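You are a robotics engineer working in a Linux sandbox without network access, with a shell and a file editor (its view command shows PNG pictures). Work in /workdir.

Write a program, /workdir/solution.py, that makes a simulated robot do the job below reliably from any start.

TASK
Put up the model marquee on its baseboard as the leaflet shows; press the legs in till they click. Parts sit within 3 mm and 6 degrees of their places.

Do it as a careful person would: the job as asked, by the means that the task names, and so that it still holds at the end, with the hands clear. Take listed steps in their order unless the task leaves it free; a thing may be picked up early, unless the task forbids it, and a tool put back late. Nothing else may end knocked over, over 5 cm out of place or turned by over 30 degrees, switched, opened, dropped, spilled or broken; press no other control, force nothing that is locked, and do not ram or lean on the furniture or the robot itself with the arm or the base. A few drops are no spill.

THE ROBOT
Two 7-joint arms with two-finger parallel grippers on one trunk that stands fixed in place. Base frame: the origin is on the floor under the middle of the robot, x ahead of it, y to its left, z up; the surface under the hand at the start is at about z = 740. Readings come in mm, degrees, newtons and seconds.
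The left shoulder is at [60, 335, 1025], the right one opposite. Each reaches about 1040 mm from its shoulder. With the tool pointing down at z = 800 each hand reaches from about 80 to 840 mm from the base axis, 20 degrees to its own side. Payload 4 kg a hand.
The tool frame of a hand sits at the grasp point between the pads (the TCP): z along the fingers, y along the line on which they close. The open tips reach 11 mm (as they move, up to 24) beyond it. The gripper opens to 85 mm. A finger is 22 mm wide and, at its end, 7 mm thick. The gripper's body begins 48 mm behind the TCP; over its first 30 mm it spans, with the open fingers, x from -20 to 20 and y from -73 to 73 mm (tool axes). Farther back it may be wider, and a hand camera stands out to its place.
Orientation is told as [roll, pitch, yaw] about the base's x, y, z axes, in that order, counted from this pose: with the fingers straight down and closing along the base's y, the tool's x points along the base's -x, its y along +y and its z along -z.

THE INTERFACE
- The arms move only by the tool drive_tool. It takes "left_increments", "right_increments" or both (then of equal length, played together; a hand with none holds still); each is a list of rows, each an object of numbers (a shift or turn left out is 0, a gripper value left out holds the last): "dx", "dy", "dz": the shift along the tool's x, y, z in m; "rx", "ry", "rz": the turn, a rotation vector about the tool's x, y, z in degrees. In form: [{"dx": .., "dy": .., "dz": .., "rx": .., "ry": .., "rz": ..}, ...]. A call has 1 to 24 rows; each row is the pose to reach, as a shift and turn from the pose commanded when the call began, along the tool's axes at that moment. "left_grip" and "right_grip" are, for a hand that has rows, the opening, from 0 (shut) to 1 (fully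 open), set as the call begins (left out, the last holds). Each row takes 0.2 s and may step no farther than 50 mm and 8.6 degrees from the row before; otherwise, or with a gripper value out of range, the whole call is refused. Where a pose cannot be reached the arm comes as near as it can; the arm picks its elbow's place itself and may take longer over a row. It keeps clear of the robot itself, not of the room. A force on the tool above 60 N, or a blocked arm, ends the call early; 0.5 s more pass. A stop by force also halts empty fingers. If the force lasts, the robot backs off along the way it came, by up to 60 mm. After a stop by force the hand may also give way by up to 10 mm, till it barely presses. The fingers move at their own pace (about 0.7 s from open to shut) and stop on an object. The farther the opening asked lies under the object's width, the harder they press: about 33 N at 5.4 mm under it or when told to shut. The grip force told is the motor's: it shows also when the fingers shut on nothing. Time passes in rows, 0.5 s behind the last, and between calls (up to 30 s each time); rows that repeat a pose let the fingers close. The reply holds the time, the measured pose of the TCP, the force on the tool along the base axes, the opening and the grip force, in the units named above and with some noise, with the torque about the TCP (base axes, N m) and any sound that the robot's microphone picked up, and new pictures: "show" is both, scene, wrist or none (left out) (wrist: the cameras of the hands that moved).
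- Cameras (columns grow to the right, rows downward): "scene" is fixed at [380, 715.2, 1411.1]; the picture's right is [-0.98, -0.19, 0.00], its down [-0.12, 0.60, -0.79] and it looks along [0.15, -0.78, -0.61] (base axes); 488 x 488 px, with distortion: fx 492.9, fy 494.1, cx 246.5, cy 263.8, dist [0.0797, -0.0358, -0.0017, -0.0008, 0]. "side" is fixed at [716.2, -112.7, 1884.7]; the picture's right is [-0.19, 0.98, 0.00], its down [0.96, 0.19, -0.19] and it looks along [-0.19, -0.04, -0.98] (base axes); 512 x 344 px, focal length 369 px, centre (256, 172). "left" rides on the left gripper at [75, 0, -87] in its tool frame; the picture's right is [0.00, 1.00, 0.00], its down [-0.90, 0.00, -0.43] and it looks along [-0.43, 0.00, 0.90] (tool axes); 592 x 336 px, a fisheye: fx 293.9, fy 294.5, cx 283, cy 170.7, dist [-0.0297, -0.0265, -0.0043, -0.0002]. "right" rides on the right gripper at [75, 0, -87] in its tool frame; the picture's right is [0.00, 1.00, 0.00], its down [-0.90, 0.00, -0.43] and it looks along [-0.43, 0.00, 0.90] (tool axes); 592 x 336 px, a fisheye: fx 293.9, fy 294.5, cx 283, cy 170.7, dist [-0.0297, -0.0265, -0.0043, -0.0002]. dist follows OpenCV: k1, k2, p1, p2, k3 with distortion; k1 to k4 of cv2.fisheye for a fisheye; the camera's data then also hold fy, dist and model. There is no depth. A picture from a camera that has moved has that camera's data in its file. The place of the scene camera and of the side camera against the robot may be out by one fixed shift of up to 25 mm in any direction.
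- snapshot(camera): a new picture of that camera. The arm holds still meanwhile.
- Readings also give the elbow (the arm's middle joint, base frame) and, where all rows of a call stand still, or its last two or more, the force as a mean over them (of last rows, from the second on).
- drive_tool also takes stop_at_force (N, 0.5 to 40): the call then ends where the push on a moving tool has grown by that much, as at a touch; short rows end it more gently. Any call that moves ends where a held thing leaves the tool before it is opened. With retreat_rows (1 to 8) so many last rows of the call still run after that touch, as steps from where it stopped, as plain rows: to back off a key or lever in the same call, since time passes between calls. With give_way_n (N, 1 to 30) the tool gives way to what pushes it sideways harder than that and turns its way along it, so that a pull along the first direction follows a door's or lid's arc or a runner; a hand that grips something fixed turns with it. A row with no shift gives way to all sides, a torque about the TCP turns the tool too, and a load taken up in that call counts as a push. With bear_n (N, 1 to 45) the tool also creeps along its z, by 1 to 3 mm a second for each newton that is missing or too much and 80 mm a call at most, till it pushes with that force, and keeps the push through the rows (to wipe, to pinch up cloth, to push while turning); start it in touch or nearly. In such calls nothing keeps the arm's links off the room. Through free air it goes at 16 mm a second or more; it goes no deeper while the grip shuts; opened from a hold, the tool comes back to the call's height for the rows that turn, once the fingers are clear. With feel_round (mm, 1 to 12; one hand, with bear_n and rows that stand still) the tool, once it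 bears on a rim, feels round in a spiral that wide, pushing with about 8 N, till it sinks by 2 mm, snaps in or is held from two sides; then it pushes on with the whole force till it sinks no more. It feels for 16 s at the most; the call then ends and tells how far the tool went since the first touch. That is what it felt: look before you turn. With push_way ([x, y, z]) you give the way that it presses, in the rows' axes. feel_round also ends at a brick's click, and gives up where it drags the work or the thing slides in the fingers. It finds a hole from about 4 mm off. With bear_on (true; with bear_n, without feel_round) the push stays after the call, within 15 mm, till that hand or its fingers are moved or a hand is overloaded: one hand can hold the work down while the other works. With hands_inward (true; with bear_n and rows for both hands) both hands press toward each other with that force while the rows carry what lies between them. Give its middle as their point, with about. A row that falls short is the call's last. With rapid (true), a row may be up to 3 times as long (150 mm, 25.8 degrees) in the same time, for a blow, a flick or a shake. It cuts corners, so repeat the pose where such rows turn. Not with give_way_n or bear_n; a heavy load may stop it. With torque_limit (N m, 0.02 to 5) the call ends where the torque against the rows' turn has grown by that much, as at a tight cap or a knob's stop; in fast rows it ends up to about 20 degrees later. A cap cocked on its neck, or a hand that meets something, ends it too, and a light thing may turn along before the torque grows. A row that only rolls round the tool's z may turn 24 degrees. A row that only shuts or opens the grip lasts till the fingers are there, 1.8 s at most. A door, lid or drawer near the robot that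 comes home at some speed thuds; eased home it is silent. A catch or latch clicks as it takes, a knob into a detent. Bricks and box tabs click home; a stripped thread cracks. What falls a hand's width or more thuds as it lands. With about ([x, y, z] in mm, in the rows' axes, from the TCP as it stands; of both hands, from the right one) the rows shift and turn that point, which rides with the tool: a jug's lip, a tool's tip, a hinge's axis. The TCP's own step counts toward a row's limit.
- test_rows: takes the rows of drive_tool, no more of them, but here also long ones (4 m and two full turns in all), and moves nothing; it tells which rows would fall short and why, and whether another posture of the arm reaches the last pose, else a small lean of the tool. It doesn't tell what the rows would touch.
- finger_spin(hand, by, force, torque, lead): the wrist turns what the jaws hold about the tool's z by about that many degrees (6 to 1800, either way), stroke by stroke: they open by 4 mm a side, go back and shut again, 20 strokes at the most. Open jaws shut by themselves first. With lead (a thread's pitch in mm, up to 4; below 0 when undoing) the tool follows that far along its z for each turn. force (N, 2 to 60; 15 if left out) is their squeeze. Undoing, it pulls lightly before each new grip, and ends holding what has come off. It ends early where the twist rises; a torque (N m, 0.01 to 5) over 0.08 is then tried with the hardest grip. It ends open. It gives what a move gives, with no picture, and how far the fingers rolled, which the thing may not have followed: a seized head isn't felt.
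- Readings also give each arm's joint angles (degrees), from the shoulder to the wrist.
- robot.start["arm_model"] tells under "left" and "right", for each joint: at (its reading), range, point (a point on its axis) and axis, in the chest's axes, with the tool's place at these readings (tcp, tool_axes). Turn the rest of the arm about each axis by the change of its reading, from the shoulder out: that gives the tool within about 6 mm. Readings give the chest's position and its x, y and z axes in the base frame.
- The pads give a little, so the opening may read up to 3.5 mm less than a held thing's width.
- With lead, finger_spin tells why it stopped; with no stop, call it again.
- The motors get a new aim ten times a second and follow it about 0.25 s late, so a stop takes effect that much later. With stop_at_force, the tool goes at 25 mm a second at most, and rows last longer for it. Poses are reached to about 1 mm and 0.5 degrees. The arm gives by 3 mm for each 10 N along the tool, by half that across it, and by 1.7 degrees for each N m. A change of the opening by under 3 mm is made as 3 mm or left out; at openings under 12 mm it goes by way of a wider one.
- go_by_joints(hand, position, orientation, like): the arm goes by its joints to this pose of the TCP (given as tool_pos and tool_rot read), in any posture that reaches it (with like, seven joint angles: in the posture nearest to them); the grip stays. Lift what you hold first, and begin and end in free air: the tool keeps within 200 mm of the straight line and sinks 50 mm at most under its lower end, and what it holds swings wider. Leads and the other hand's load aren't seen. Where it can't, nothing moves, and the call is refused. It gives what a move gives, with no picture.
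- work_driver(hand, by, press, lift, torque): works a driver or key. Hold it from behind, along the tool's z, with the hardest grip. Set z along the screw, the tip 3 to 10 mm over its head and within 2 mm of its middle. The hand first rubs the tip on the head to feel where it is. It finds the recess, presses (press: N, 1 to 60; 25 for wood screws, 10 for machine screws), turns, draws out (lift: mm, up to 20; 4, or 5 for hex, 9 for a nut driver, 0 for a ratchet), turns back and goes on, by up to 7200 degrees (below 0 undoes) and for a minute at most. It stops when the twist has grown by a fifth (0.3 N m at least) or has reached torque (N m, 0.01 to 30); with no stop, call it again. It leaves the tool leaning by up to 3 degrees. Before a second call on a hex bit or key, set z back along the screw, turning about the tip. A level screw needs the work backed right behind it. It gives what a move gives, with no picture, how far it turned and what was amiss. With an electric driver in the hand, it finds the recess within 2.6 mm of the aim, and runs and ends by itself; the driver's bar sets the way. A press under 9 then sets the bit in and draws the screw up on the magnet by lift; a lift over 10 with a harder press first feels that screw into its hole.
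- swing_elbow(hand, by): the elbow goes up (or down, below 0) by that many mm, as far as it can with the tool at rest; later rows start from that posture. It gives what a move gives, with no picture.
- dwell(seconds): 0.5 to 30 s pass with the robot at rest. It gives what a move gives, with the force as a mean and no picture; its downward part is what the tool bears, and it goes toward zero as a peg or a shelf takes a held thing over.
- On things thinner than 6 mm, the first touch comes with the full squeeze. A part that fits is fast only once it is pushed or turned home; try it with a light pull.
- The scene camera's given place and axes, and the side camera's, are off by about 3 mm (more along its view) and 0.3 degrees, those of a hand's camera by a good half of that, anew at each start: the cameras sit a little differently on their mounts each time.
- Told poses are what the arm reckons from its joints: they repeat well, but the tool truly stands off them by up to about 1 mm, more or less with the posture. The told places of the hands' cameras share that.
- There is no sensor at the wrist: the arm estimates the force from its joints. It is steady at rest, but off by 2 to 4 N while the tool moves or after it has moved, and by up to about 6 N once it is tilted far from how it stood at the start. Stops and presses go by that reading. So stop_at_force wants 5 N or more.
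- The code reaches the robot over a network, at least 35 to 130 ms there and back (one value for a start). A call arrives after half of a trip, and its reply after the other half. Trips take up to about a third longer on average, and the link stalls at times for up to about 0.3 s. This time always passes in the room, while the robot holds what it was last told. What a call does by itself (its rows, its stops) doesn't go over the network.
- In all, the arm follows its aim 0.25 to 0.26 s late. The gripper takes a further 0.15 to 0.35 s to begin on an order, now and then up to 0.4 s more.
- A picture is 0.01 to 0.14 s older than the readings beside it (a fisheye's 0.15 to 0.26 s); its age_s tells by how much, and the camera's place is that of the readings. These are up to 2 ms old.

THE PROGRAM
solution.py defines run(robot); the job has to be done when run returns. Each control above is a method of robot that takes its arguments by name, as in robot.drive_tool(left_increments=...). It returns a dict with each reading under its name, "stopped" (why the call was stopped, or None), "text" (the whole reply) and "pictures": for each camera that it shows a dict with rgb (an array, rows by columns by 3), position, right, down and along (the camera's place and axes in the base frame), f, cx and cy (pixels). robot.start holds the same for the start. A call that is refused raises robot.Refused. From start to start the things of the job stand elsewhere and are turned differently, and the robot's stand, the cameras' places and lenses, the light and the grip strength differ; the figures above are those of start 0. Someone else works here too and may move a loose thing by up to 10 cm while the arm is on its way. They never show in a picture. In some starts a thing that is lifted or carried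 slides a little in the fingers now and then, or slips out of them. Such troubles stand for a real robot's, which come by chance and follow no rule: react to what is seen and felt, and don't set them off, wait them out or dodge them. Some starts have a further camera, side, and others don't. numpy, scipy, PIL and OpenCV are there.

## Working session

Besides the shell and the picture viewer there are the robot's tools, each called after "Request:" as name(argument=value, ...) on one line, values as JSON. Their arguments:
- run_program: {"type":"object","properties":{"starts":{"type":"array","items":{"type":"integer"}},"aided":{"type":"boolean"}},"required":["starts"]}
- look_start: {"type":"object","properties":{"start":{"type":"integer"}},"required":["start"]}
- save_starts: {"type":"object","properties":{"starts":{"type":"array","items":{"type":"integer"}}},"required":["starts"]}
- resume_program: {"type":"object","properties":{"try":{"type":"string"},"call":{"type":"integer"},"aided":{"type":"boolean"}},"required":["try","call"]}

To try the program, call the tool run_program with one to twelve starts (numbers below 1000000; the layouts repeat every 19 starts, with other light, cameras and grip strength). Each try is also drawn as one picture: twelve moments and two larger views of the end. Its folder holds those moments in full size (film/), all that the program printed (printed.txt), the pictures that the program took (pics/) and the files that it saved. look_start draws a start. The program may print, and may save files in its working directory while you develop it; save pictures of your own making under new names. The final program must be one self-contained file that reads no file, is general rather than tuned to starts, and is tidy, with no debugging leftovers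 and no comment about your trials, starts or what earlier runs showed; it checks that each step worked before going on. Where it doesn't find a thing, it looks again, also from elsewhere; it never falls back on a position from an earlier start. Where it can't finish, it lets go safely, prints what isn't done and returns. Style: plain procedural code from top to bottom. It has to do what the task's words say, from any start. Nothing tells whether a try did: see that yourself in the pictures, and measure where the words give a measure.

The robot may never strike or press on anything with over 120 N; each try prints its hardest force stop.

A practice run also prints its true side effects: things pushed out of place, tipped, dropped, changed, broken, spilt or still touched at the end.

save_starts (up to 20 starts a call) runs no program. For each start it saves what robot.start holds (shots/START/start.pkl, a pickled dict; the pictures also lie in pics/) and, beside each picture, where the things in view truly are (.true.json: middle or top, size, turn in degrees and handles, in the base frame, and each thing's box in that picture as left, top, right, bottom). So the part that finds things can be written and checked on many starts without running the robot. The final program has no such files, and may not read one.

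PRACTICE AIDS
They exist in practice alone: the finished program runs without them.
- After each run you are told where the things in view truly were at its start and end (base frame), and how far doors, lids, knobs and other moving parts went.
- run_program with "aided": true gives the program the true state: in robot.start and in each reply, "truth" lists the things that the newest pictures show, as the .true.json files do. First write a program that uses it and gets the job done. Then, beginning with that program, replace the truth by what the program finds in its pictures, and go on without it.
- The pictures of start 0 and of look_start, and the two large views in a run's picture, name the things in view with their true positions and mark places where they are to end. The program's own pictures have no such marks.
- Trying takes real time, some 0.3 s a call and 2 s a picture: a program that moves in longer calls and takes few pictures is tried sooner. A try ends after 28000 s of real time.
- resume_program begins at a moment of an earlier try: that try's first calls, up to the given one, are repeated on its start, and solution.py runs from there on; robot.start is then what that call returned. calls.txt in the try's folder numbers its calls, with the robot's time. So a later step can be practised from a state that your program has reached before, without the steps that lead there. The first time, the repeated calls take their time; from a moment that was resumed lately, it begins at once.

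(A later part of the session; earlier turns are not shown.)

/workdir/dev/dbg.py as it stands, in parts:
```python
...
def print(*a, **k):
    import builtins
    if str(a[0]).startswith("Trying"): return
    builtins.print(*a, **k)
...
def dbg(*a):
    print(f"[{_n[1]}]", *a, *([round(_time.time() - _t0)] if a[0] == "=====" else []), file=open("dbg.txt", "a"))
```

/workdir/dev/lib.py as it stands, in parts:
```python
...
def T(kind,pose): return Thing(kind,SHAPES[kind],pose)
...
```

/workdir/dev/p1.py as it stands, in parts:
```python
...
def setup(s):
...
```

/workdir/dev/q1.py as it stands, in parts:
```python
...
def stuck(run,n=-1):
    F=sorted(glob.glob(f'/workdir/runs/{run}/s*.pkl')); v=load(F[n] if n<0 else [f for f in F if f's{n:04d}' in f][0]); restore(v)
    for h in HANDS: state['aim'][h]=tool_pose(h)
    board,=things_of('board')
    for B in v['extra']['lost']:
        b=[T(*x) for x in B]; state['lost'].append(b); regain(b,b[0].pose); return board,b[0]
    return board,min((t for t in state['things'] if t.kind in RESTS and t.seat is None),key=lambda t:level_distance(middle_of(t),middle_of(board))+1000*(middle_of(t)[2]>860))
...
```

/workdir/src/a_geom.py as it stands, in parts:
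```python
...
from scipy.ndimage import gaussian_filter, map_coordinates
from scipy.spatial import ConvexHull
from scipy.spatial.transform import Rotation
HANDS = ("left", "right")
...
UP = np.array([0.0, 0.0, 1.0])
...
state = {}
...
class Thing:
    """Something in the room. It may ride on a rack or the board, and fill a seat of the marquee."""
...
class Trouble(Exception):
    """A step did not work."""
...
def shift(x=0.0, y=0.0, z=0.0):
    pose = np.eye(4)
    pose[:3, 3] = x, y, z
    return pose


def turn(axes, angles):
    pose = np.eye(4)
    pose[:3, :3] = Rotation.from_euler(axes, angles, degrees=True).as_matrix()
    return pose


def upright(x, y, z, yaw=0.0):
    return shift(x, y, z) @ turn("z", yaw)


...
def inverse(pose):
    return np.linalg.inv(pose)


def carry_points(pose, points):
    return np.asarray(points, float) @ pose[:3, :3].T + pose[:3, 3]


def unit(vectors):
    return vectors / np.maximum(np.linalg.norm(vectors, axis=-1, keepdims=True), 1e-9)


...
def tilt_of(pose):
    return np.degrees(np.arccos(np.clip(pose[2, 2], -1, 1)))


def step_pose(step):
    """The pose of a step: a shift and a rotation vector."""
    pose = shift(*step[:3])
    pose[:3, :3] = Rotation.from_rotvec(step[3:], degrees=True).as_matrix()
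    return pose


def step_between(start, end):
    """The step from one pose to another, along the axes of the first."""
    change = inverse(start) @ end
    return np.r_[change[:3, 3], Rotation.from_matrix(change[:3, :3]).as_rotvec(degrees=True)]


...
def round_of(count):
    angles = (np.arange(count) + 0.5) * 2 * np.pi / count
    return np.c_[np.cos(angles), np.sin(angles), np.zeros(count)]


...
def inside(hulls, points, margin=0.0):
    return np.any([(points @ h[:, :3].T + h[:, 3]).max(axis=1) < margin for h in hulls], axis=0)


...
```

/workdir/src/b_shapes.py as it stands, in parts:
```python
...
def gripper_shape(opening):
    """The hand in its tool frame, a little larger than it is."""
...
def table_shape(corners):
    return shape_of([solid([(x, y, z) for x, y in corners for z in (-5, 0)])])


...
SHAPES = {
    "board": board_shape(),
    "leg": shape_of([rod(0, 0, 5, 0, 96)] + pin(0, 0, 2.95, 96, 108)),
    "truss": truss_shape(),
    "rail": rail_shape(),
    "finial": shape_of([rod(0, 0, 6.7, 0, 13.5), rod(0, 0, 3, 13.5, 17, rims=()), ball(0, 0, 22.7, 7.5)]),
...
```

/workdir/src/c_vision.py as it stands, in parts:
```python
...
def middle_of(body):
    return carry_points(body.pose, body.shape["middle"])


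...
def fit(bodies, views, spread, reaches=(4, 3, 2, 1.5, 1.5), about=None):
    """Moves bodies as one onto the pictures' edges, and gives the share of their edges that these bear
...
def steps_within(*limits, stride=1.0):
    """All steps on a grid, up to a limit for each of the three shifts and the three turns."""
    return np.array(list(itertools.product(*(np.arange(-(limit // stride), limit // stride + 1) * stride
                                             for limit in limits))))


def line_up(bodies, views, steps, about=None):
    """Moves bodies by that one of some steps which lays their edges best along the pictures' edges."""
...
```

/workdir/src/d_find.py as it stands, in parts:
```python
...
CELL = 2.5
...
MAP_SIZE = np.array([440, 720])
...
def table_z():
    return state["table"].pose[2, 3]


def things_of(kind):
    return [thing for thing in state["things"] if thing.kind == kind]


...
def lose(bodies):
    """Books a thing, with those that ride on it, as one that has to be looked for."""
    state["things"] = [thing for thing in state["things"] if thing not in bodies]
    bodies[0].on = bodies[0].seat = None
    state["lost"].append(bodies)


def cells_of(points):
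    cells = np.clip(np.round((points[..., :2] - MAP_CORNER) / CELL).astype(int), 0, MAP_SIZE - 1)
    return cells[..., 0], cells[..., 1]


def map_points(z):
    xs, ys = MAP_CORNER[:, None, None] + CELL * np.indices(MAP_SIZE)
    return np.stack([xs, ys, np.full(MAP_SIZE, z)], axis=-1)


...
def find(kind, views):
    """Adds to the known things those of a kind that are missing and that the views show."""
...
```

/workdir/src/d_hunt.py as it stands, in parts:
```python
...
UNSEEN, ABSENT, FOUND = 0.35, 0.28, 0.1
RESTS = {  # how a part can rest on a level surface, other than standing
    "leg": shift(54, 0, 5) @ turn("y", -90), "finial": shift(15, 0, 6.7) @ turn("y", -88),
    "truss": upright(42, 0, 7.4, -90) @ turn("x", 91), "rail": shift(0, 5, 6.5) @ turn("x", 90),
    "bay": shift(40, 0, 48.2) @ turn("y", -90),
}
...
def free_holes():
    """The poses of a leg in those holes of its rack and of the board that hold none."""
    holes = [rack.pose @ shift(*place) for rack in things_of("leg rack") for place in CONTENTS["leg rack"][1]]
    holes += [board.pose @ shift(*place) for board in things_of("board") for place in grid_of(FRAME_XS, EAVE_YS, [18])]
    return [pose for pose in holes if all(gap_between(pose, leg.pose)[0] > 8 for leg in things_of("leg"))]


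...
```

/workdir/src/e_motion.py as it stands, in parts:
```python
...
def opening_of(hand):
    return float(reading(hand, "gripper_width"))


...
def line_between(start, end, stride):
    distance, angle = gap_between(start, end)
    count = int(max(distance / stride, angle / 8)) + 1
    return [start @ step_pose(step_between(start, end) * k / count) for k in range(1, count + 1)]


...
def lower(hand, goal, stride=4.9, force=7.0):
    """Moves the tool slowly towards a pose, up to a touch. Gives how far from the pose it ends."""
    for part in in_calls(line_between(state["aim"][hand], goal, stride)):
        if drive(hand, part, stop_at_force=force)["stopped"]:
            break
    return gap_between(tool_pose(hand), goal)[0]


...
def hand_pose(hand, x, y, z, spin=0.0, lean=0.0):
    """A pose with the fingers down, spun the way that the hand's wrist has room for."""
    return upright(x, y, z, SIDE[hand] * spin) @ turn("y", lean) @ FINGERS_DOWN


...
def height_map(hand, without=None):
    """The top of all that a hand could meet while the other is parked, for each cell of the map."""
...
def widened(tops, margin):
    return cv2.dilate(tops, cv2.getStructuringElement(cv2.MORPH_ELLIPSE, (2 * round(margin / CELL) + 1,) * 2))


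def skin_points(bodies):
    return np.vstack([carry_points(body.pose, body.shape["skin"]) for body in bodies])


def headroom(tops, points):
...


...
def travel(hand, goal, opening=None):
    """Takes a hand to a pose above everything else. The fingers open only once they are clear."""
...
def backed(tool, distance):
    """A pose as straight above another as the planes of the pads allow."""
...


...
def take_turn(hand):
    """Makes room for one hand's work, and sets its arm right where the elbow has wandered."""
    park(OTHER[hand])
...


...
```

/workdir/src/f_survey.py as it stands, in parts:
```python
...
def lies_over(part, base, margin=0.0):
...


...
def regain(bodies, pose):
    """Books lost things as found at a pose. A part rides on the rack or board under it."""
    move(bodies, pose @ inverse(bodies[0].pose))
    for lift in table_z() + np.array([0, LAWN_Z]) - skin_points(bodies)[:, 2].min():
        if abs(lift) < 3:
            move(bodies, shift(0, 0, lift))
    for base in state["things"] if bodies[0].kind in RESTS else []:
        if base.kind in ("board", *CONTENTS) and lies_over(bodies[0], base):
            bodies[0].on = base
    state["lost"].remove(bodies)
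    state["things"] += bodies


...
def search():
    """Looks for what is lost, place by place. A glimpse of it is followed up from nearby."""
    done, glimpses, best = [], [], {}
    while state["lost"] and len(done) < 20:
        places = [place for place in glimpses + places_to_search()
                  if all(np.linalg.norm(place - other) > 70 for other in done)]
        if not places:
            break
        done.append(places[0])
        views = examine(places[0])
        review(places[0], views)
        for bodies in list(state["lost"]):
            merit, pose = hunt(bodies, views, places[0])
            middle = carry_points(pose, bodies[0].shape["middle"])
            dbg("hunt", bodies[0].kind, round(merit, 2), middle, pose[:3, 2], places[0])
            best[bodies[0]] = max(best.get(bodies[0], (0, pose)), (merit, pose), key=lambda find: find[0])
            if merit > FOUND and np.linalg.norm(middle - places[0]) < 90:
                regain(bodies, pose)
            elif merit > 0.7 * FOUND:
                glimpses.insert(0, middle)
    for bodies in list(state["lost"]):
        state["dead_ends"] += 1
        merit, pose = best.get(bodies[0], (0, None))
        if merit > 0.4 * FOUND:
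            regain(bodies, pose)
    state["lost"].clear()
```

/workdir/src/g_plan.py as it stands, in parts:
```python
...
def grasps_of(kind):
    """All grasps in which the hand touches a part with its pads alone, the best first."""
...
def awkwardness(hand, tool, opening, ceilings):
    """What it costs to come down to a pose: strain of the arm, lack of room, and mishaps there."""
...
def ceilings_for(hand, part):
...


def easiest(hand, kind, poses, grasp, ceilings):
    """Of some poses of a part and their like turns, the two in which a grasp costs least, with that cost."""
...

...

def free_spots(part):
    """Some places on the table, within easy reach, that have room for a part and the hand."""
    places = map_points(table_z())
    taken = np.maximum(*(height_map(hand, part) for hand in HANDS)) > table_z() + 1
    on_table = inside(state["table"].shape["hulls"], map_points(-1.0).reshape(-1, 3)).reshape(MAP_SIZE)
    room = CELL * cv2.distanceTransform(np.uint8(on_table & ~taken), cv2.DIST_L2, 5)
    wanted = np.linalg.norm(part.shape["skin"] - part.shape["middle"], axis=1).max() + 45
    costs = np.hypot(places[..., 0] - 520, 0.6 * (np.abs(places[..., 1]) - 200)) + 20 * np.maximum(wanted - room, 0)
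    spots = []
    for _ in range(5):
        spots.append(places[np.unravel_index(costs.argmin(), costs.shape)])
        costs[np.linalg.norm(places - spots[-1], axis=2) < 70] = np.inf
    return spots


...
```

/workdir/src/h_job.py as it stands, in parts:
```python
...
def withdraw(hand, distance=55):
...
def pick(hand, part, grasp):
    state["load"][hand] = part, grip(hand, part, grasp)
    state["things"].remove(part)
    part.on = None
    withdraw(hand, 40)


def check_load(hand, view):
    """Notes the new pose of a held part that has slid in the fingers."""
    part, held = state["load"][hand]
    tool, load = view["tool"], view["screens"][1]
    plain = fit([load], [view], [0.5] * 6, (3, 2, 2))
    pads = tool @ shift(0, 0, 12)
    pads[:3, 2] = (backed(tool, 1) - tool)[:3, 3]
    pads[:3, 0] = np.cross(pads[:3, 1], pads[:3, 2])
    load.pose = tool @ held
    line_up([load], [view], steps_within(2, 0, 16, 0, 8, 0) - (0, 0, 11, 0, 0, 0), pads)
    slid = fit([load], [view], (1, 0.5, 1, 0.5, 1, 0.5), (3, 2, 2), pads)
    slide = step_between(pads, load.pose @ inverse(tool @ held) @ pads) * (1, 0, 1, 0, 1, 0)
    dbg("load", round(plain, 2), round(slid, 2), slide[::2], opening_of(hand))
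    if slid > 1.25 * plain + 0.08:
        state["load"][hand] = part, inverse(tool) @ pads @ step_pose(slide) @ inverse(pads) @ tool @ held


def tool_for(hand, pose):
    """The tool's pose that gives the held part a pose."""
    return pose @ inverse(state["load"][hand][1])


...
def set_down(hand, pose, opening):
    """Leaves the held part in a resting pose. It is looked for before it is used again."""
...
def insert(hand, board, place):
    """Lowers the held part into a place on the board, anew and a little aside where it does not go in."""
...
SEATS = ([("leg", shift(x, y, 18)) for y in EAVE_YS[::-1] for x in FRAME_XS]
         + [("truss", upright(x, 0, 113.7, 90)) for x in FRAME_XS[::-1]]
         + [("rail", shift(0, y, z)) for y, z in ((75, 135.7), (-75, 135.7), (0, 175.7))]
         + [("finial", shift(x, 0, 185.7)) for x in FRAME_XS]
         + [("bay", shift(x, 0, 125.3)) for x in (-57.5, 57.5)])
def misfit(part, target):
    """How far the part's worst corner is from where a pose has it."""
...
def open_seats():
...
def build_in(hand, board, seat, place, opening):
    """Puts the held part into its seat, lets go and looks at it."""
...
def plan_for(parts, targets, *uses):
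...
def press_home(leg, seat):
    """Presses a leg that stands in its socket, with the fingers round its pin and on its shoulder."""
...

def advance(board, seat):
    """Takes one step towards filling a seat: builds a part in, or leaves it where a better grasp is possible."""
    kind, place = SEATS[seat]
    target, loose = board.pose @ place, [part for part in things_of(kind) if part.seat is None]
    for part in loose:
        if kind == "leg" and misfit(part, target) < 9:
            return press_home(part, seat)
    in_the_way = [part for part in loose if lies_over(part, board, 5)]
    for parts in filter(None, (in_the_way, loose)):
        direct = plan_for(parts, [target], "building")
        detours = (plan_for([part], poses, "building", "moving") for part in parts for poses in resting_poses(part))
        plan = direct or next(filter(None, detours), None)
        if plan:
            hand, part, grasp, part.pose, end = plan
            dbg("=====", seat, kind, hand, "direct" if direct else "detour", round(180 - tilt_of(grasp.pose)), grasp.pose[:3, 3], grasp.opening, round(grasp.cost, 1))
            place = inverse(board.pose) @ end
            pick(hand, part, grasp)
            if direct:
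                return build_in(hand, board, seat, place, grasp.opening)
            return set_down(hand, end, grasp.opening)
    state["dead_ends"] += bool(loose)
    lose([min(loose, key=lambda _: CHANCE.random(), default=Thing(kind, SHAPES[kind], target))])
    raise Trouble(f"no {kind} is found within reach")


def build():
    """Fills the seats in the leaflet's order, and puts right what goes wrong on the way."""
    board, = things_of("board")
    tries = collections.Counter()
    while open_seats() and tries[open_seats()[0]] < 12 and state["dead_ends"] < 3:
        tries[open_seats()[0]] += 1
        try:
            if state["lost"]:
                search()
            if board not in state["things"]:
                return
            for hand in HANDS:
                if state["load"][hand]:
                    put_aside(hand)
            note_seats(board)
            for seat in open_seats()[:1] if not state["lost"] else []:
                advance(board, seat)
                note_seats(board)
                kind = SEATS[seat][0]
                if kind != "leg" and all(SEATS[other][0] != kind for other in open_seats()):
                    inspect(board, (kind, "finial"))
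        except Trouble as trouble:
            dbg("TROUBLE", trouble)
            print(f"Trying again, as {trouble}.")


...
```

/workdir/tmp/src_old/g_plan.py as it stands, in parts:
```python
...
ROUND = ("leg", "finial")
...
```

```bash
cd /workdir; python3 - <<'E'
def sub(f,a,b):
    s=open(f).read(); assert s.count(a)==1,(f,a,s.count(a)); open(f,'w').write(s.replace(a,b))
def between(f,a,b,new):
    s=open(f).read(); i=s.index(a); j=s.index(b,i) if b else len(s); open(f,'w').write(s[:i]+new+s[j:])
sub('src/f_survey.py','if abs(lift) < 3:','if abs(lift) < 4.5:')
sub('src/a_geom.py','import ConvexHull','import ConvexHull, KDTree')
between('src/f_survey.py','''            dbg("hunt"''','''    for bodies in list(state["lost"]):
        state["dead_ends"]''','''            dbg("hunt", bodies[0].kind, round(merit, 2), middle, pose[:3, 2], places[0])
            earlier = best.get(bodies[0], (0, pose, middle))
            best[bodies[0]] = max(earlier, (merit, pose, middle), key=lambda find: find[0])
            if merit > 0.4 * FOUND and np.linalg.norm(middle - earlier[2]) < 15:
                merit, pose, middle = best[bodies[0]]
            if merit > FOUND and np.linalg.norm(middle - places[0]) < 90:
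                regain(bodies, pose)
            elif merit > 0.7 * FOUND:
                glimpses.insert(0, middle)
''')
sub('src/f_survey.py','''        merit, pose = best.get(bodies[0], (0, None))
''','''        merit, pose, _ = best.get(bodies[0], (0, None, None))
''')
between('src/g_plan.py','def free_spots',None,'''def remoteness(points):
    """How far places are from where the hands work best."""
    return np.hypot(points[..., 0] - 520, 0.6 * (np.abs(points[..., 1]) - 200))


def free_spots(part, tops):
    """Some places on the table, within easy reach, that have room for a part and the hand."""
    places = map_points(table_z())
    on_table = inside(state["table"].shape["hulls"], map_points(-1.0).reshape(-1, 3)).reshape(MAP_SIZE)
    room = CELL * cv2.distanceTransform(np.uint8(on_table & (tops < table_z() + 1)), cv2.DIST_L2, 5)
    wanted = np.linalg.norm(part.shape["skin"] - part.shape["middle"], axis=1).max() / 2 + 75
    costs, spots = remoteness(places) + 20 * np.maximum(wanted - room, 0), []
    for _ in range(6):
        spots.append(places[np.unravel_index(costs.argmin(), costs.shape)])
        costs[np.linalg.norm(places - spots[-1], axis=2) < 70] = np.inf
    return spots


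def resting_poses(part):
    """Lists of poses in which to leave a part for a new grasp, the most helpful list first."""
    tops = np.maximum(*(height_map(hand, part) for hand in HANDS))
    spots, skin, ceiling = free_spots(part, tops), part.shape["skin"], widened(tops, 20)
    standing = [upright(*spot, yaw) for spot in spots for yaw in range(0, 180, 180 if part.kind in ROUND else 30)]
    lying = [upright(*spot, yaw) @ RESTS[part.kind] for spot in spots for yaw in (-30, 0, 30)]
    standing, lying = ([pose for pose in poses if headroom(ceiling, carry_points(pose, skin)) > -1]
                       for poses in (standing, lying))
    if part.kind == "rail":
        tipping = [rack.pose @ upright(0, 0, 34, yaw) @ turn("x", 38)
                   for rack in things_of("leg rack") for yaw in range(0, 360, 15)]
        return [standing, [pose for pose in tipping if headroom(tops, carry_points(pose, skin)) > -1], lying]
    return [lying, standing] if part.kind == "leg" and tilt_of(part.pose) > 20 else [standing, lying]


def pushes_of(part):
    """The level shifts of a part that nothing stops, those that end in the most open space first."""
    points, tops = skin_points([part]), height_map("left", part)
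    crowd, middle = gaussian_filter(tops, 10), middle_of(part)
    pushes = [push for push in np.vstack([length * round_of(120) for length in (30, 60)])
              if all(np.mean(tops[cells_of(points + share * push)] > points[:, 2] + 4) < 0.03 for share in (0.3, 0.6, 1))]
    return sorted(pushes, key=lambda push: crowd[cells_of(points + push)].mean() + remoteness(middle + push) / 20)


def plan_push(part):
    """The hand, and the tool's poses before and after, for pushing a part into the open with shut fingers."""
    points = skin_points([part])
    rooms = {hand: (ceilings_for(hand, None), ceilings_for(hand, part)) for hand in HANDS}
    for push in pushes_of(part)[:40]:
        way, plans = unit(push), []
        rear = points[points @ way < (points @ way).min() + 3].mean(axis=0)
        for hand, spin, lean, aside in itertools.product(HANDS, range(0, 360, 30), (0, -25, 25), (0, -6, 6)):
            tips = rear - 18 * way + aside * np.cross(UP, way) - 2 * UP
            start = hand_pose(hand, *tips, spin, lean) @ shift(0, 0, -24.5)
            end, (before, after) = shift(*push + 8 * way) @ start, rooms[hand]
            cost = awkwardness(hand, start, 0, before) + abs(lean) / 25 + abs(aside)
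            if np.isfinite(cost):
                cost += max(awkwardness(hand, tool, 0, after) for tool in line_between(start, end, 15))
            plans += [(cost, hand, start, end)] * bool(np.isfinite(cost))
        if plans:
            return min(plans, key=lambda plan: plan[0])[1:]
    return None


''')
between('src/h_job.py','def check_load','def tool_for','''def check_load(hand, view):
    """Notes the new pose of a held part that has slid in the fingers, a little or far."""
    part, held = state["load"][hand]
    tool, load = view["tool"], view["screens"][1]
    best = fit([load], [view], [0.5] * 6, (3, 2, 2))
    pads = tool @ shift(0, 0, 12)
    pads[:3, 2] = (backed(tool, 1) - tool)[:3, 3]
    pads[:3, 0] = np.cross(pads[:3, 1], pads[:3, 2])
    for steps in (steps_within(2, 0, 2, 0, 0, 0), steps_within(2, 0, 16, 0, 8, 0) - (0, 0, 11, 0, 0, 0)):
        load.pose = tool @ held
        line_up([load], [view], steps, pads)
        share = fit([load], [view], (1, 0.5, 1, 0.5, 1, 0.5), (3, 2, 2), pads)
        slide = step_between(pads, load.pose @ inverse(tool @ held) @ pads) * (1, 0, 1, 0, 1, 0)
        dbg("load" + "AB"[len(steps) > 30] + "!" * bool(share > 1.25 * best + 0.08), round(best, 2), round(share, 2), slide[::2], opening_of(hand))
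        if share > 1.25 * best + 0.08:
            state["load"][hand] = part, inverse(tool) @ pads @ step_pose(slide) @ inverse(pads) @ tool @ held
        best = max(best, share)


''')
sub('src/h_job.py','''    part.on = None
    withdraw(hand, 40)''','''    part.on = part.seat = None
    withdraw(hand, 40)''')
between('src/h_job.py','def advance','def build()','''def push_along(part, hand, start, end):
    take_turn(hand)
    travel(hand, backed(start, 60), 0)
    if lower(hand, start) > 3 or lower(hand, end, force=6) > 20:
        state["mishaps"].append(start)
    withdraw(hand)
    lose([part])


def most_in_the_way(part, others):
    """Which of some other parts has to go first to make room at a part. The marquee comes down from the top."""
    near, gaps = KDTree(skin_points([part])[:, :2]), {}
    for other in others:
        points = skin_points([other])
        gaps[other] = (near.query(points[:, :2])[0] - np.clip(points[:, 2] - middle_of(part)[2], -60, 80)).min()
    nearest = min((other for other in others if gaps[other] < 25), key=gaps.get, default=None)
    if nearest is None or nearest.seat is None:
        return nearest
    latest = max((other for other in others if other.seat is not None), key=lambda other: other.seat)
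    return nearest if nearest.kind == latest.kind else latest


def bring_into_the_open(part, waiting=()):
    """Moves a part to where a better grasp is possible, if need be after the parts that keep the hands from it."""
    while part in state["things"]:
        detours = (plan_for([part], poses, "building", "moving") for poses in resting_poses(part))
        detour = next(filter(None, detours), None)
        if detour:
            hand, _, grasp, part.pose, end = detour
            dbg("=====", "-", part.kind, hand, "detour", round(180 - tilt_of(part.pose @ grasp.pose)), round(180 - tilt_of(end @ grasp.pose)), grasp.pose[:3, 3], grasp.width, grasp.opening, round(grasp.cost, 1), end[:3, 2:].T.ravel())
            pick(hand, part, grasp)
            return set_down(hand, end, grasp.opening)
        push = part.seat is None and plan_push(part)
        if push:
            dbg("=====", "-", part.kind, push[0], "detour push", push[1][:3, 3], push[2][:3, 3])
            return push_along(part, *push)
        waiting = {*waiting, part, *(leg for leg in things_of("leg") if leg.seat is not None)}
        other = most_in_the_way(part, [other for other in state["things"] if other.kind in RESTS and other not in waiting])
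        if not other:
            state["dead_ends"] += 1
            lose([part])
            raise Trouble(f"no hand can get at the {part.kind}")
        bring_into_the_open(other, waiting)
        search()
    return None


def advance(board, seat):
    """Takes one step towards filling a seat. Parts that lie on or beside the board are dealt with first."""
    kind, place = SEATS[seat]
    target = board.pose @ place
    loose = [part for part in state["things"] if part.kind in RESTS and part.seat is None]
    wanted = [part for part in loose if part.kind == kind]
    for part in wanted:
        if kind == "leg" and misfit(part, target) < 9:
            return press_home(part, seat)
    on_board = sorted((part for part in loose if lies_over(part, board, 5)), key=lambda part: middle_of(part)[2])
    parts = on_board[-1:] or [part for part in wanted if not part.on and lies_over(part, board, 80)] or wanted
    if not parts:
        lose([Thing(kind, SHAPES[kind], target)])
        raise Trouble(f"no {kind} is to be seen")
    plan = parts[0].kind == kind and plan_for(parts, [target], "building")
    if not plan:
        return bring_into_the_open(parts[0])
    hand, part, grasp, part.pose, end = plan
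    dbg("=====", seat, kind, hand, "direct", round(180 - tilt_of(grasp.pose)), grasp.pose[:3, 3], grasp.opening, round(grasp.cost, 1))
    place = inverse(board.pose) @ end
    pick(hand, part, grasp)
    return build_in(hand, board, seat, place, grasp.opening)


''')
E
cd dev; cat > q2.py <<'E'
from q1 import *
def show(plan): return plan and (plan[0],plan[2].pose[:3,3],plan[2].width,plan[2].opening,round(plan[2].cost,1),round(180-tilt_of(plan[3]@plan[2].pose)),round(180-tilt_of(plan[4]@plan[2].pose)),plan[4][:3,3],plan[4][:3,2])
def chain(board,part,seat):
    for k in range(4):
        t0=time.time(); plan=plan_for([part],[board.pose@SEATS[seat][1]],'building')
        if plan: print('    direct',round(time.time()-t0),show(plan),flush=True); return
        for poses in resting_poses(part):
            plan=plan_for([part],poses,'building','moving')
            if plan: break
        print('    detour',round(time.time()-t0),show(plan),flush=True)
        if not plan: return
        part.pose=plan[4]
if __name__=='__main__':
  for s in sys.argv[2:]:
    board,part=stuck(f'{sys.argv[1]}_start{s}'); t0=time.time()
    print(s,part.kind,middle_of(part),part.pose[:3,2]); seat=open_seats()[0]
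    p=plan_push(part); print('    push',round(time.time()-t0),len(pushes_of(part)),p and (p[0],p[1][:3,3],p[2][:3,3]-p[1][:3,3]))
    o=most_in_the_way(part,[t for t in state['things'] if t.kind in RESTS and t is not part and not(t.kind=='leg' and t.seat is not None)]); print('    other',o and (o.kind,o.seat))
    chain(board,part,seat)
E
export OMP_NUM_THREADS=1; python3 q2.py 011 30 31 32 34 > /tmp/a 2>&1 & python3 q2.py 011 33 35 36 37 > /tmp/b 2>&1; wait; cat /tmp/a /tmp/b
```

```text
30 finial [ 395.4  -228.14  747.41] [ 0.86 -0.52  0.04]
    push 7 80 None
    other ('bay', None)
    detour 30 ('right', array([21.,  0., -2.]), 13.4, 30, 6.5, 2, 2, array([ 652.99, -307.5 ,  746.89]), array([-0.87,  0.5 ,  0.03]))
    direct 2 ('right', array([-21.23,   0.  ,  30.07]), 15, 32, 6.5, 38, 50, array([ 527.69, -165.31,  925.78]), array([ 0., -0.,  1.]))
31 leg [ 643.59 -127.3   764.81] [ 0.56 -0.83  0.02]
    push 1 206 ('right', array([620.42, -63.14, 786.49]), array([-15.87, -66.12,   0.  ]))
    other None
    detour 31 ('left', array([22.07,  0.  , 12.23]), 10, 27, 7.1, 11, 10, array([459.27, 404.5 , 745.45]), array([-0.87, -0.5 ,  0.  ]))
    direct 1 ('right', array([-17.43,   0.  ,  96.19]), 10, 27, 3.9, 60, 30, array([ 547.93, -201.99,  757.82]), array([0., 0., 1.]))
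32 truss [511.39  72.22 759.61] [ 0.    0.97 -0.25]
    push 1 174 ('left', array([614.63,  23.9 , 788.4 ]), array([-35.53,  57.98,   0.  ]))
    other None
    detour 34 ('left', array([  0. , -17. ,  49.5]), 69, 85, 4.6, 15, 1, array([627.  , 357.5 , 747.55]), array([-1.  , -0.  , -0.02]))
    detour 3 ('left', array([  0. , -10. ,  49.5]), 69, 85, 4.0, 1, 1, array([627.  , 357.5 , 747.55]), array([-1.  , -0.  , -0.02]))
    detour 4 ('left', array([  0. , -10. ,  49.5]), 69, 85, 4.0, 1, 1, array([627.  , 357.5 , 747.55]), array([-1.  , -0.  , -0.02]))
    detour 4 ('left', array([  0. , -10. ,  49.5]), 69, 85, 4.0, 1, 1, array([627.  , 357.5 , 747.55]), array([-1.  , -0.  , -0.02]))
34 finial [554.02 -92.22 765.09] [-0.55  0.83  0.04]
    push 0 0 None
    other ('finial', 12)
    detour 36 None
33 leg [558.31  36.23 764.55] [ 0.68 -0.73  0.01]
    push 3 199 ('right', array([501.08,  73.92, 786.8 ]), array([67.98, -1.78,  0.  ]))
    other None
    detour 23 ('left', array([20.,  0., 50.]), 10, 27, 4.5, 0, 0, array([666.77, 507.  , 745.6 ]), array([-0.87, -0.5 ,  0.  ]))
    direct 4 ('left', array([-21.23,   0.  ,  89.37]), 10, 27, 6.5, 40, 50, array([ 494.4 , -123.76,  758.3 ]), array([0., 0., 1.]))
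35 rail [495.95  28.01 763.68] [-0.01  0.    1.  ]
    push 7 129 None
    other ('rail', 9)
    detour 43 None
36 rail [ 546.37 -121.41  889.24] [ 0.88 -0.01  0.48]
    push 6 19 ('left', array([541.37,  22.9 , 911.73]), array([  1.78, -67.98,   0.  ]))
    other ('rail', 10)
    detour 10 ('right', array([-130.,  -21.,    5.]), 10, 27, 7.8, 28, 52, array([420.44, 169.2 , 773.89]), array([ 0.62, -0.05,  0.79]))
    direct 2 ('right', array([92.95,  0.  , 21.74]), 13, 30, 3.3, 39, 10, array([ 610.16, -133.96,  916.79]), array([-0., -0.,  1.]))
37 truss [594.85 248.1  760.21] [ 0.21 -0.98  0.05]
    push 1 186 ('left', array([684.7 , 302.66, 781.21]), array([-65.2 , -19.31,   0.  ]))
    other None
    detour 36 ('left', array([75., 17.,  3.]), 14.4, 31, 6.6, 3, 1, array([758.87, 529.  , 747.68]), array([-0.87,  0.5 , -0.02]))
    detour 2 ('left', array([ -0.  , -17.43,  88.19]), 4.5, 22, 6.9, 61, 30, array([722.5 , 550.  , 740.28]), array([0., 0., 1.]))
    direct 1 ('left', array([ 1.74,  0.  , 61.85]), 12, 29, 0.2, 10, 10, array([546.22, 162.45, 853.88]), array([-0., -0.,  1.]))
```

```bash
cd /workdir; cat > dev/ed.py <<'E'
def sub(f,a,b):
    f='/workdir/src/'+f; s=open(f).read(); assert s.count(a)==1,(f,a,s.count(a)); open(f,'w').write(s.replace(a,b))
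def between(f,a,b,new):
    f='/workdir/src/'+f; s=open(f).read(); i=s.index(a); j=s.index(b,i) if b else len(s); open(f,'w').write(s[:i]+new+s[j:])
E
cd dev; python3 - <<'E'
from ed import *
between('g_plan.py','def resting_poses','def pushes_of','''def handiest(part, poses):
    """Those of some lying poses from which a part is most easily set upright."""
    rooms, rest = {hand: ceilings_for(hand, part) for hand in HANDS}, RESTS[part.kind]
    holds = [(turn("z", yaw) @ grasp.pose, grasp) for grasp in grasps_of(part.kind) for yaw in (0, 180)
             if tilt_of(grasp.pose) > 125 and grasp.use != "pressing"]
    holds = [(tool, grasp) for tool, grasp in holds
             if carry_points(rest @ tool, gripper_shape(grasp.opening)["skin"])[:, 2].min() > 0.2][:20]
    costs = [min((grasp.cost + awkwardness(hand, pose @ tool, grasp.opening, rooms[hand])
                  for hand in HANDS for tool, grasp in holds), default=0) for pose in poses]
    return [pose for pose, cost in zip(poses, costs) if cost < min(costs) + 2]


def resting_poses(part):
    """Yields lists of poses in which to leave a part for a new grasp, the most helpful list first."""
    tops = np.maximum(*(height_map(hand, part) for hand in HANDS))
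    spots, skin, ceiling = free_spots(part, tops), part.shape["skin"], widened(tops, 20)
    standing = [upright(*spot, yaw) for spot in spots for yaw in range(0, 180, 180 if part.kind in ROUND else 30)]
    lying = [upright(*spot, yaw) @ RESTS[part.kind] for spot in spots for yaw in range(-90, 91, 30)]
    standing, lying = ([pose for pose in poses if headroom(ceiling, carry_points(pose, skin)) > -1]
                       for poses in (standing, lying))
    yield [pose for pose in free_holes() if pose[2, 3] < table_z() + 10] if part.kind == "leg" else standing
    for rack in things_of("leg rack") if part.kind == "rail" else []:
        tipping = [rack.pose @ upright(0, 0, 34, yaw) @ turn("x", 38) for yaw in range(0, 360, 15)]
        yield [pose for pose in tipping if headroom(tops, carry_points(pose, skin)) > -1]
    yield handiest(part, lying)
    yield lying


''')
E
cat > q3.py <<'E'
# random fallen poses in the open: is there a chain of detours?
from q2 import *
import p1
rng=np.random.default_rng(int(sys.argv[1]))
UPSIDE=shift(0,0,68.7)@turn('x',-143.8)
for trial in range(int(sys.argv[2])):
  for kind,seat,rest in (('leg',5,None),('truss',8,None),('rail',11,None),('finial',14,None),('bay',16,None),('bay',16,UPSIDE)):
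    s=int(rng.integers(19)); board=p1.setup(s); state['table'].shape=table_shape([(200,-680),(200,600),(1000,600),(1000,-680)])
    for k in range(seat):
        p=[p for p in things_of(SEATS[k][0]) if p.seat is None][0]; p.pose,p.on,p.seat=board.pose@SEATS[k][1],board,k
    part=[p for p in things_of(kind) if p.seat is None][0]; part.on=None; tops=height_map('left',part)
    while True:
        part.pose=upright(rng.uniform(300,750),rng.uniform(-450,450),740,rng.uniform(0,360))@(RESTS[kind] if rest is None else rest)
        if headroom(tops,skin_points([part]))>-1.5: break
    print(s,kind,middle_of(part),part.pose[:3,2]); chain(board,part,seat)
E
export OMP_NUM_THREADS=1; (python3 q2.py 011 32 37; python3 q3.py 1 1) > /tmp/a 2>&1 & python3 q3.py 2 2 > /tmp/b 2>&1; wait; cat /tmp/a /tmp/b | sed 's/array//g; s/  */ /g'
```

```text
32 truss [511.39 72.22 759.61] [ 0. 0.97 -0.25]
 push 2 174 ('left', ([614.63, 23.9 , 788.4 ]), ([-35.53, 57.98, 0. ]))
 other None
 detour 53 ('left', ([ 0. , -17. , 49.5]), 69, 85, 4.6, 15, 1, ([557. , 342.5 , 747.55]), ([-1. , -0. , -0.02]))
 detour 9 ('left', ([ 0. , -10. , 49.5]), 69, 85, 4.0, 1, 1, ([557. , 342.5 , 747.55]), ([-1. , -0. , -0.02]))
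 detour 7 ('left', ([ 0. , -10. , 49.5]), 69, 85, 4.0, 1, 1, ([557. , 342.5 , 747.55]), ([-1. , -0. , -0.02]))
 detour 8 ('left', ([ 0. , -10. , 49.5]), 69, 85, 4.0, 1, 1, ([557. , 342.5 , 747.55]), ([-1. , -0. , -0.02]))
37 truss [594.85 248.1 760.21] [ 0.21 -0.98 0.05]
 push 2 186 ('left', ([684.7 , 302.66, 781.21]), ([-65.2 , -19.31, 0. ]))
 other None
 detour 8 ('left', ([-75., 17., 3.]), 14.4, 31, 6.6, 3, 1, ([722.5 , 592. , 747.68]), ([ 0. , -1. , -0.02]))
 detour 3 ('left', ([ -0. , -17.43, 88.19]), 4.5, 22, 6.9, 61, 30, ([722.5 , 550. , 740.28]), ([0., 0., 1.]))
 direct 1 ('left', ([ 1.74, 0. , 61.85]), 12, 29, 0.2, 10, 10, ([546.22, 162.45, 853.88]), ([-0., -0., 1.]))
8 leg [360.32 -87.18 745. ] [-0.29 -0.96 0. ]
 direct 21 ('left', ([22.19, 0. , 85.57]), 10, 27, 8.3, 30, 60, ([ 632.32, -174.2 , 758. ]), ([0., 0., 1.]))
9 truss [418.04 225.35 746.67] [ 0.19 -0.98 -0.02]
 detour 46 ('left', ([ 0. , -10. , 49.5]), 69, 85, 4.0, 1, 1, ([647. , 325. , 747.4]), ([-1. , -0. , -0.02]))
 detour 7 ('left', ([ 0. , -10. , 49.5]), 69, 85, 4.0, 1, 1, ([647. , 325. , 747.4]), ([-1. , -0. , -0.02]))
 detour 8 ('left', ([ 0. , -10. , 49.5]), 69, 85, 4.0, 1, 1, ([647. , 325. , 747.4]), ([-1. , -0. , -0.02]))
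 detour 8 ('left', ([ 0. , -10. , 49.5]), 69, 85, 4.0, 1, 1, ([647. , 325. , 747.4]), ([-1. , -0. , -0.02]))
9 rail [741.33 415.49 746.5 ] [-0.99 0.16 0. ]
 detour 27 ('left', ([-95. , -18.5, 5. ]), 10, 27, 5.4, 0, 52, ([452. , 69.5, 774. ]), ([ 0.15, -0.6 , 0.79]))
 direct 3 ('right', ([87.66, 0. , 18.29]), 13, 30, 3.0, 39, 10, ([ 646. , -142. , 915.7]), ([0., 0., 1.]))
9 finial [580.6 249.04 747.22] [0.76 0.65 0.03]
 direct 10 ('left', ([21.23, 0. , 30.07]), 15, 32, 6.5, 38, 50, ([ 648.01, -256.98, 925.7 ]), ([0., 0., 1.]))
14 bay [ 566.02 -214.65 788.2 ] [-0.54 0.84 0. ]
 detour 12 ('right', ([-9.25, 86.2 , -7.02]), 2.4, 19, 6.4, 60, 60, ([ 477.5 , -324.64, 788.2 ]), ([-0.5 , 0.87, 0. ]))
 direct 1 ('right', ([ 9.25, 0. , 91.02]), 14, 31, 2.4, 60, 30, ([556.97, -53.44, 865.3 ]), ([0., 0., 1.]))
17 bay [ 405.44 -361.55 775.21] [ 0.47 0.36 -0.81]
 detour 9 ('right', ([-43.81, 86.2 , -6.97]), 2.4, 19, 5.2, 41, 70, ([ 382.5, -397.5, 788.2]), ([-0., 1., 0.]))
 direct 1 ('right', ([ 9.25, 0. , 91.02]), 14, 31, 2.4, 60, 30, ([ 609. , -191.5, 865.3]), ([0., 0., 1.]))
15 leg [ 348.25 -355.89 745. ] [-0.3 -0.95 0. ]
 direct 20 ('right', ([-17.43, 0. , 96.19]), 10, 27, 3.9, 60, 30, ([ 474.39, -141.53, 758. ]), ([0., 0., 1.]))
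4 truss [567.03 325.91 746.67] [ 0.93 -0.38 -0.02]
 detour 50 ('left', ([ 0. , -10. , 49.5]), 69, 85, 4.0, 1, 1, ([567. , 350. , 747.4]), ([-1. , -0. , -0.02]))
 detour 7 ('left', ([ 0. , -10. , 49.5]), 69, 85, 4.0, 1, 1, ([567. , 350. , 747.4]), ([-1. , -0. , -0.02]))
 detour 9 ('left', ([ 0. , -10. , 49.5]), 69, 85, 4.0, 1, 1, ([567. , 350. , 747.4]), ([-1. , -0. , -0.02]))
 detour 9 ('left', ([ 0. , -10. , 49.5]), 69, 85, 4.0, 1, 1, ([567. , 350. , 747.4]), ([-1. , -0. , -0.02]))
9 rail [576.17 296.42 746.5 ] [0.01 1. 0. ]
 detour 34 ('left', ([-95. , -18.5, 5. ]), 10, 27, 5.4, 0, 52, ([452. , 69.5, 774. ]), ([ 0.15, -0.6 , 0.79]))
 direct 3 ('right', ([87.66, 0. , 18.29]), 13, 30, 3.0, 39, 10, ([ 646. , -142. , 915.7]), ([0., 0., 1.]))
16 finial [ 611.67 -144.87 747.22] [0.99 0.14 0.03]
 detour 73 None
1 bay [ 345.76 -413.82 788.2 ] [0.3 0.95 0. ]
 direct 9 ('right', ([ 9.25, 0. , 91.02]), 14, 31, 2.4, 60, 30, ([ 634.01, -143.79, 865.3 ]), ([0., 0., 1.]))
4 bay [526.48 370.46 775.21] [ 0.51 0.3 -0.81]
 detour 7 ('left', ([-43.81, 86.2 , -6.97]), 2.4, 19, 5.2, 41, 70, ([385. , 315. , 788.2]), ([-0., 1., 0.]))
 direct 0 ('left', ([15.32, 0. , 87.86]), 14, 31, 5.5, 40, 50, ([ 677.99, -202.46, 865.3 ]), ([0., 0., 1.]))
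8 leg [ 483.25 -273.43 745. ] [-0.47 -0.88 0. ]
 direct 2 ('right', ([19.63, 0. , 92.94]), 10, 27, 5.1, 50, 40, ([ 632.32, -174.2 , 758. ]), ([0., 0., 1.]))
7 truss [526.81 393.59 746.67] [-0. 1. -0.02]
 detour 2 ('left', ([ -0. , -17.43, 88.19]), 4.5, 22, 6.9, 61, 30, ([697.5, 427.5, 740. ]), ([0., 0., 1.]))
 direct 0 ('left', ([ 0., 0., 62.]), 12, 29, 0.0, 0, 0, ([541.98, 89.84, 853.7 ]), ([0., 0., 1.]))
1 rail [ 318.91 -183.47 746.5 ] [-0.44 -0.9 0. ]
 detour 18 ('left', ([ 95. , -18.5, 5. ]), 10, 27, 5.4, 0, 52, ([447., 193., 774.]), ([-0.08, -0.61, 0.79]))
 direct 3 ('right', ([86.58, 0. , 14.4 ]), 13, 30, 3.1, 42, 20, ([643. , -87. , 915.7]), ([0., 0., 1.]))
10 finial [ 653.06 -438.48 747.22] [ 0.29 -0.96 0.03]
 detour 56 None
9 bay [ 323.06 -100.48 788.2 ] [ 0.67 -0.75 0. ]
 direct 0 ('right', ([-5.81, 0. , 90.97]), 14, 31, 1.2, 70, 20, ([ 647. , -199.49, 865.3 ]), ([0., 0., 1.]))
0 bay [ 515.92 -429.23 775.21] [-0.47 0.35 -0.81]
 detour 8 ('right', ([47.25, 86.2 , -7.02]), 2.4, 19, 6.4, 46, 60, ([ 467.5 , -319.64, 788.2 ]), ([-0.5 , 0.87, 0. ]))
 direct 0 ('right', ([ 9.25, 0. , 91.02]), 14, 31, 2.4, 60, 30, ([654. , -82.5, 865.3]), ([0., 0., 1.]))
```

```bash
cd /workdir/dev; cat > q4.py <<'E'
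from q2 import *
board,part=stuck('011_start32')
part.pose=upright(557-42,342.5,740.15,0)@RESTS['truss']
L=list(resting_poses(part)); print([len(l) for l in L]); print([p[:2,3] for p in L[0][::6]]); print([(p[:2,3],p[:2,2]) for p in L[1]])
for hand in HANDS:
  C=ceilings_for(hand,part)
  for g in grasps_of('truss'):
    if tilt_of(g.pose)>110:
        st=easiest(hand,'truss',[part.pose],g,C)
        if st:
            en=easiest(hand,'truss',L[0],g,C); print(hand,g.pose[:3,3],round(tilt_of(g.pose)),g.width,g.opening,round(g.cost,1),round(st[0][0],1),[round(e[0],1) for e in en])
E
python3 q4.py | sed 's/array//g; s/  */ /g' | head -40
```

```text
[36, 30, 42]
[([515. , 342.5]), ([445., 330.]), ([585. , 357.5]), ([375. , 342.5]), ([655., 370.]), ([725., 365.])]
[(([515. , 300.5]), ([-0., 1.])), (([536. , 306.13]), ([-0.5 , 0.87])), (([557. , 342.5]), ([-1., -0.])), (([551.37, 363.5 ]), ([-0.87, -0.5 ])), (([536. , 378.87]), ([-0.5 , -0.87])), (([515. , 384.5]), ([ 0., -1.])), (([445., 288.]), ([-0., 1.])), (([466. , 293.63]), ([-0.5 , 0.87])), (([487., 330.]), ([-1., -0.])), (([481.37, 351. ]), ([-0.87, -0.5 ])), (([445., 372.]), ([ 0., -1.])), (([585. , 315.5]), ([-0., 1.])), (([606. , 321.13]), ([-0.5 , 0.87])), (([621.37, 336.5 ]), ([-0.87, 0.5 ])), (([621.37, 378.5 ]), ([-0.87, -0.5 ])), (([606. , 393.87]), ([-0.5 , -0.87])), (([585. , 399.5]), ([ 0., -1.])), (([375. , 300.5]), ([-0., 1.])), (([396. , 306.13]), ([-0.5 , 0.87])), (([417. , 342.5]), ([-1., -0.])), (([411.37, 363.5 ]), ([-0.87, -0.5 ])), (([655., 328.]), ([-0., 1.])), (([676. , 333.63]), ([-0.5 , 0.87])), (([691.37, 349. ]), ([-0.87, 0.5 ])), (([691.37, 391. ]), ([-0.87, -0.5 ])), (([676. , 406.37]), ([-0.5 , -0.87])), (([655., 412.]), ([ 0., -1.])), (([746. , 328.63]), ([-0.5 , 0.87])), (([761.37, 386.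 ]), ([-0.87, -0.5 ])), (([746. , 401.37]), ([-0.5 , -0.87]))]
left [-75. 22.47 2.66] 110 14.4 31 9.1 0.7 []
left [75. 22.47 2.66] 110 14.4 31 9.1 0.3 []
left [-75. 22.47 2.66] 110 14.4 24 9.6 0.7 []
left [75. 22.47 2.66] 110 14.4 24 9.6 0.0 []
left [-75. 22.19 6.57] 120 14.4 31 9.9 2.0 []
left [75. 22.19 6.57] 120 14.4 31 9.9 1.2 []
left [-75. 22.19 6.57] 120 14.4 24 10.4 2.0 []
left [75. 22.19 6.57] 120 14.4 24 10.4 0.9 []
left [75. 21.23 10.37] 130 14.4 31 11.1 3.0 []
left [75. 21.23 10.37] 130 14.4 24 11.6 2.7 []
left [-75. 22.47 2.66] 110 14.4 20 13.1 0.7 []
left [75. 22.47 2.66] 110 14.4 20 13.1 0.0 []
left [-75. 22.19 6.57] 120 14.4 20 13.9 2.0 []
left [75. 22.19 6.57] 120 14.4 20 13.9 0.9 []
left [75. 21.23 10.37] 130 14.4 20 15.1 2.7 []
right [ -0. -17.43 88.19] 150 4.5 22 6.9 1.0 [np.float64(0.0), np.float64(0.0)]
right [ -0. -17.43 88.19] 150 4.5 14 7.4 1.0 [np.float64(0.0), np.float64(0.0)]
right [ -0. -19.63 84.94] 140 4.5 22 8.1 1.1 [np.float64(0.0), np.float64(0.0)]
right [ 0. 19.63 84.94] 140 4.5 22 8.1 0.9 [np.float64(0.0), np.float64(0.0)]
right [ -0. -19.63 84.94] 140 4.5 14 8.6 1.1 [np.float64(0.0), np.float64(0.0)]
right [ 0. 19.63 84.94] 140 4.5 14 8.6 0.9 [np.float64(0.0), np.float64(0.0)]
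right [75. 22.47 2.66] 110 14.4 31 9.1 2.7 []
right [75. 22.47 2.66] 110 14.4 24 9.6 2.4 []
right [75. 22.19 6.57] 120 14.4 31 9.9 0.7 []
right [75. 22.19 6.57] 120 14.4 24 10.4 0.4 []
right [ -0. -17.43 88.19] 150 4.5 12 10.9 1.0 [np.float64(0.0), np.float64(0.0)]
right [75. 21.23 10.37] 130 14.4 31 11.1 0.3 []
right [75. 21.23 10.37] 130 14.4 24 11.6 0.0 []
right [ -0. -19.63 84.94] 140 4.5 12 12.1 1.1 [np.float64(0.0), np.float64(0.0)]
right [ 0. 19.63 84.94] 140 4.5 12 12.1 0.9 [np.float64(0.0), np.float64(0.0)]
right [75. 22.47 2.66] 110 14.4 20 13.1 2.4 []
right [75. 22.19 6.57] 120 14.4 20 13.9 0.4 []
right [75. 21.23 10.37] 130 14.4 20 15.1 0.0 []
```

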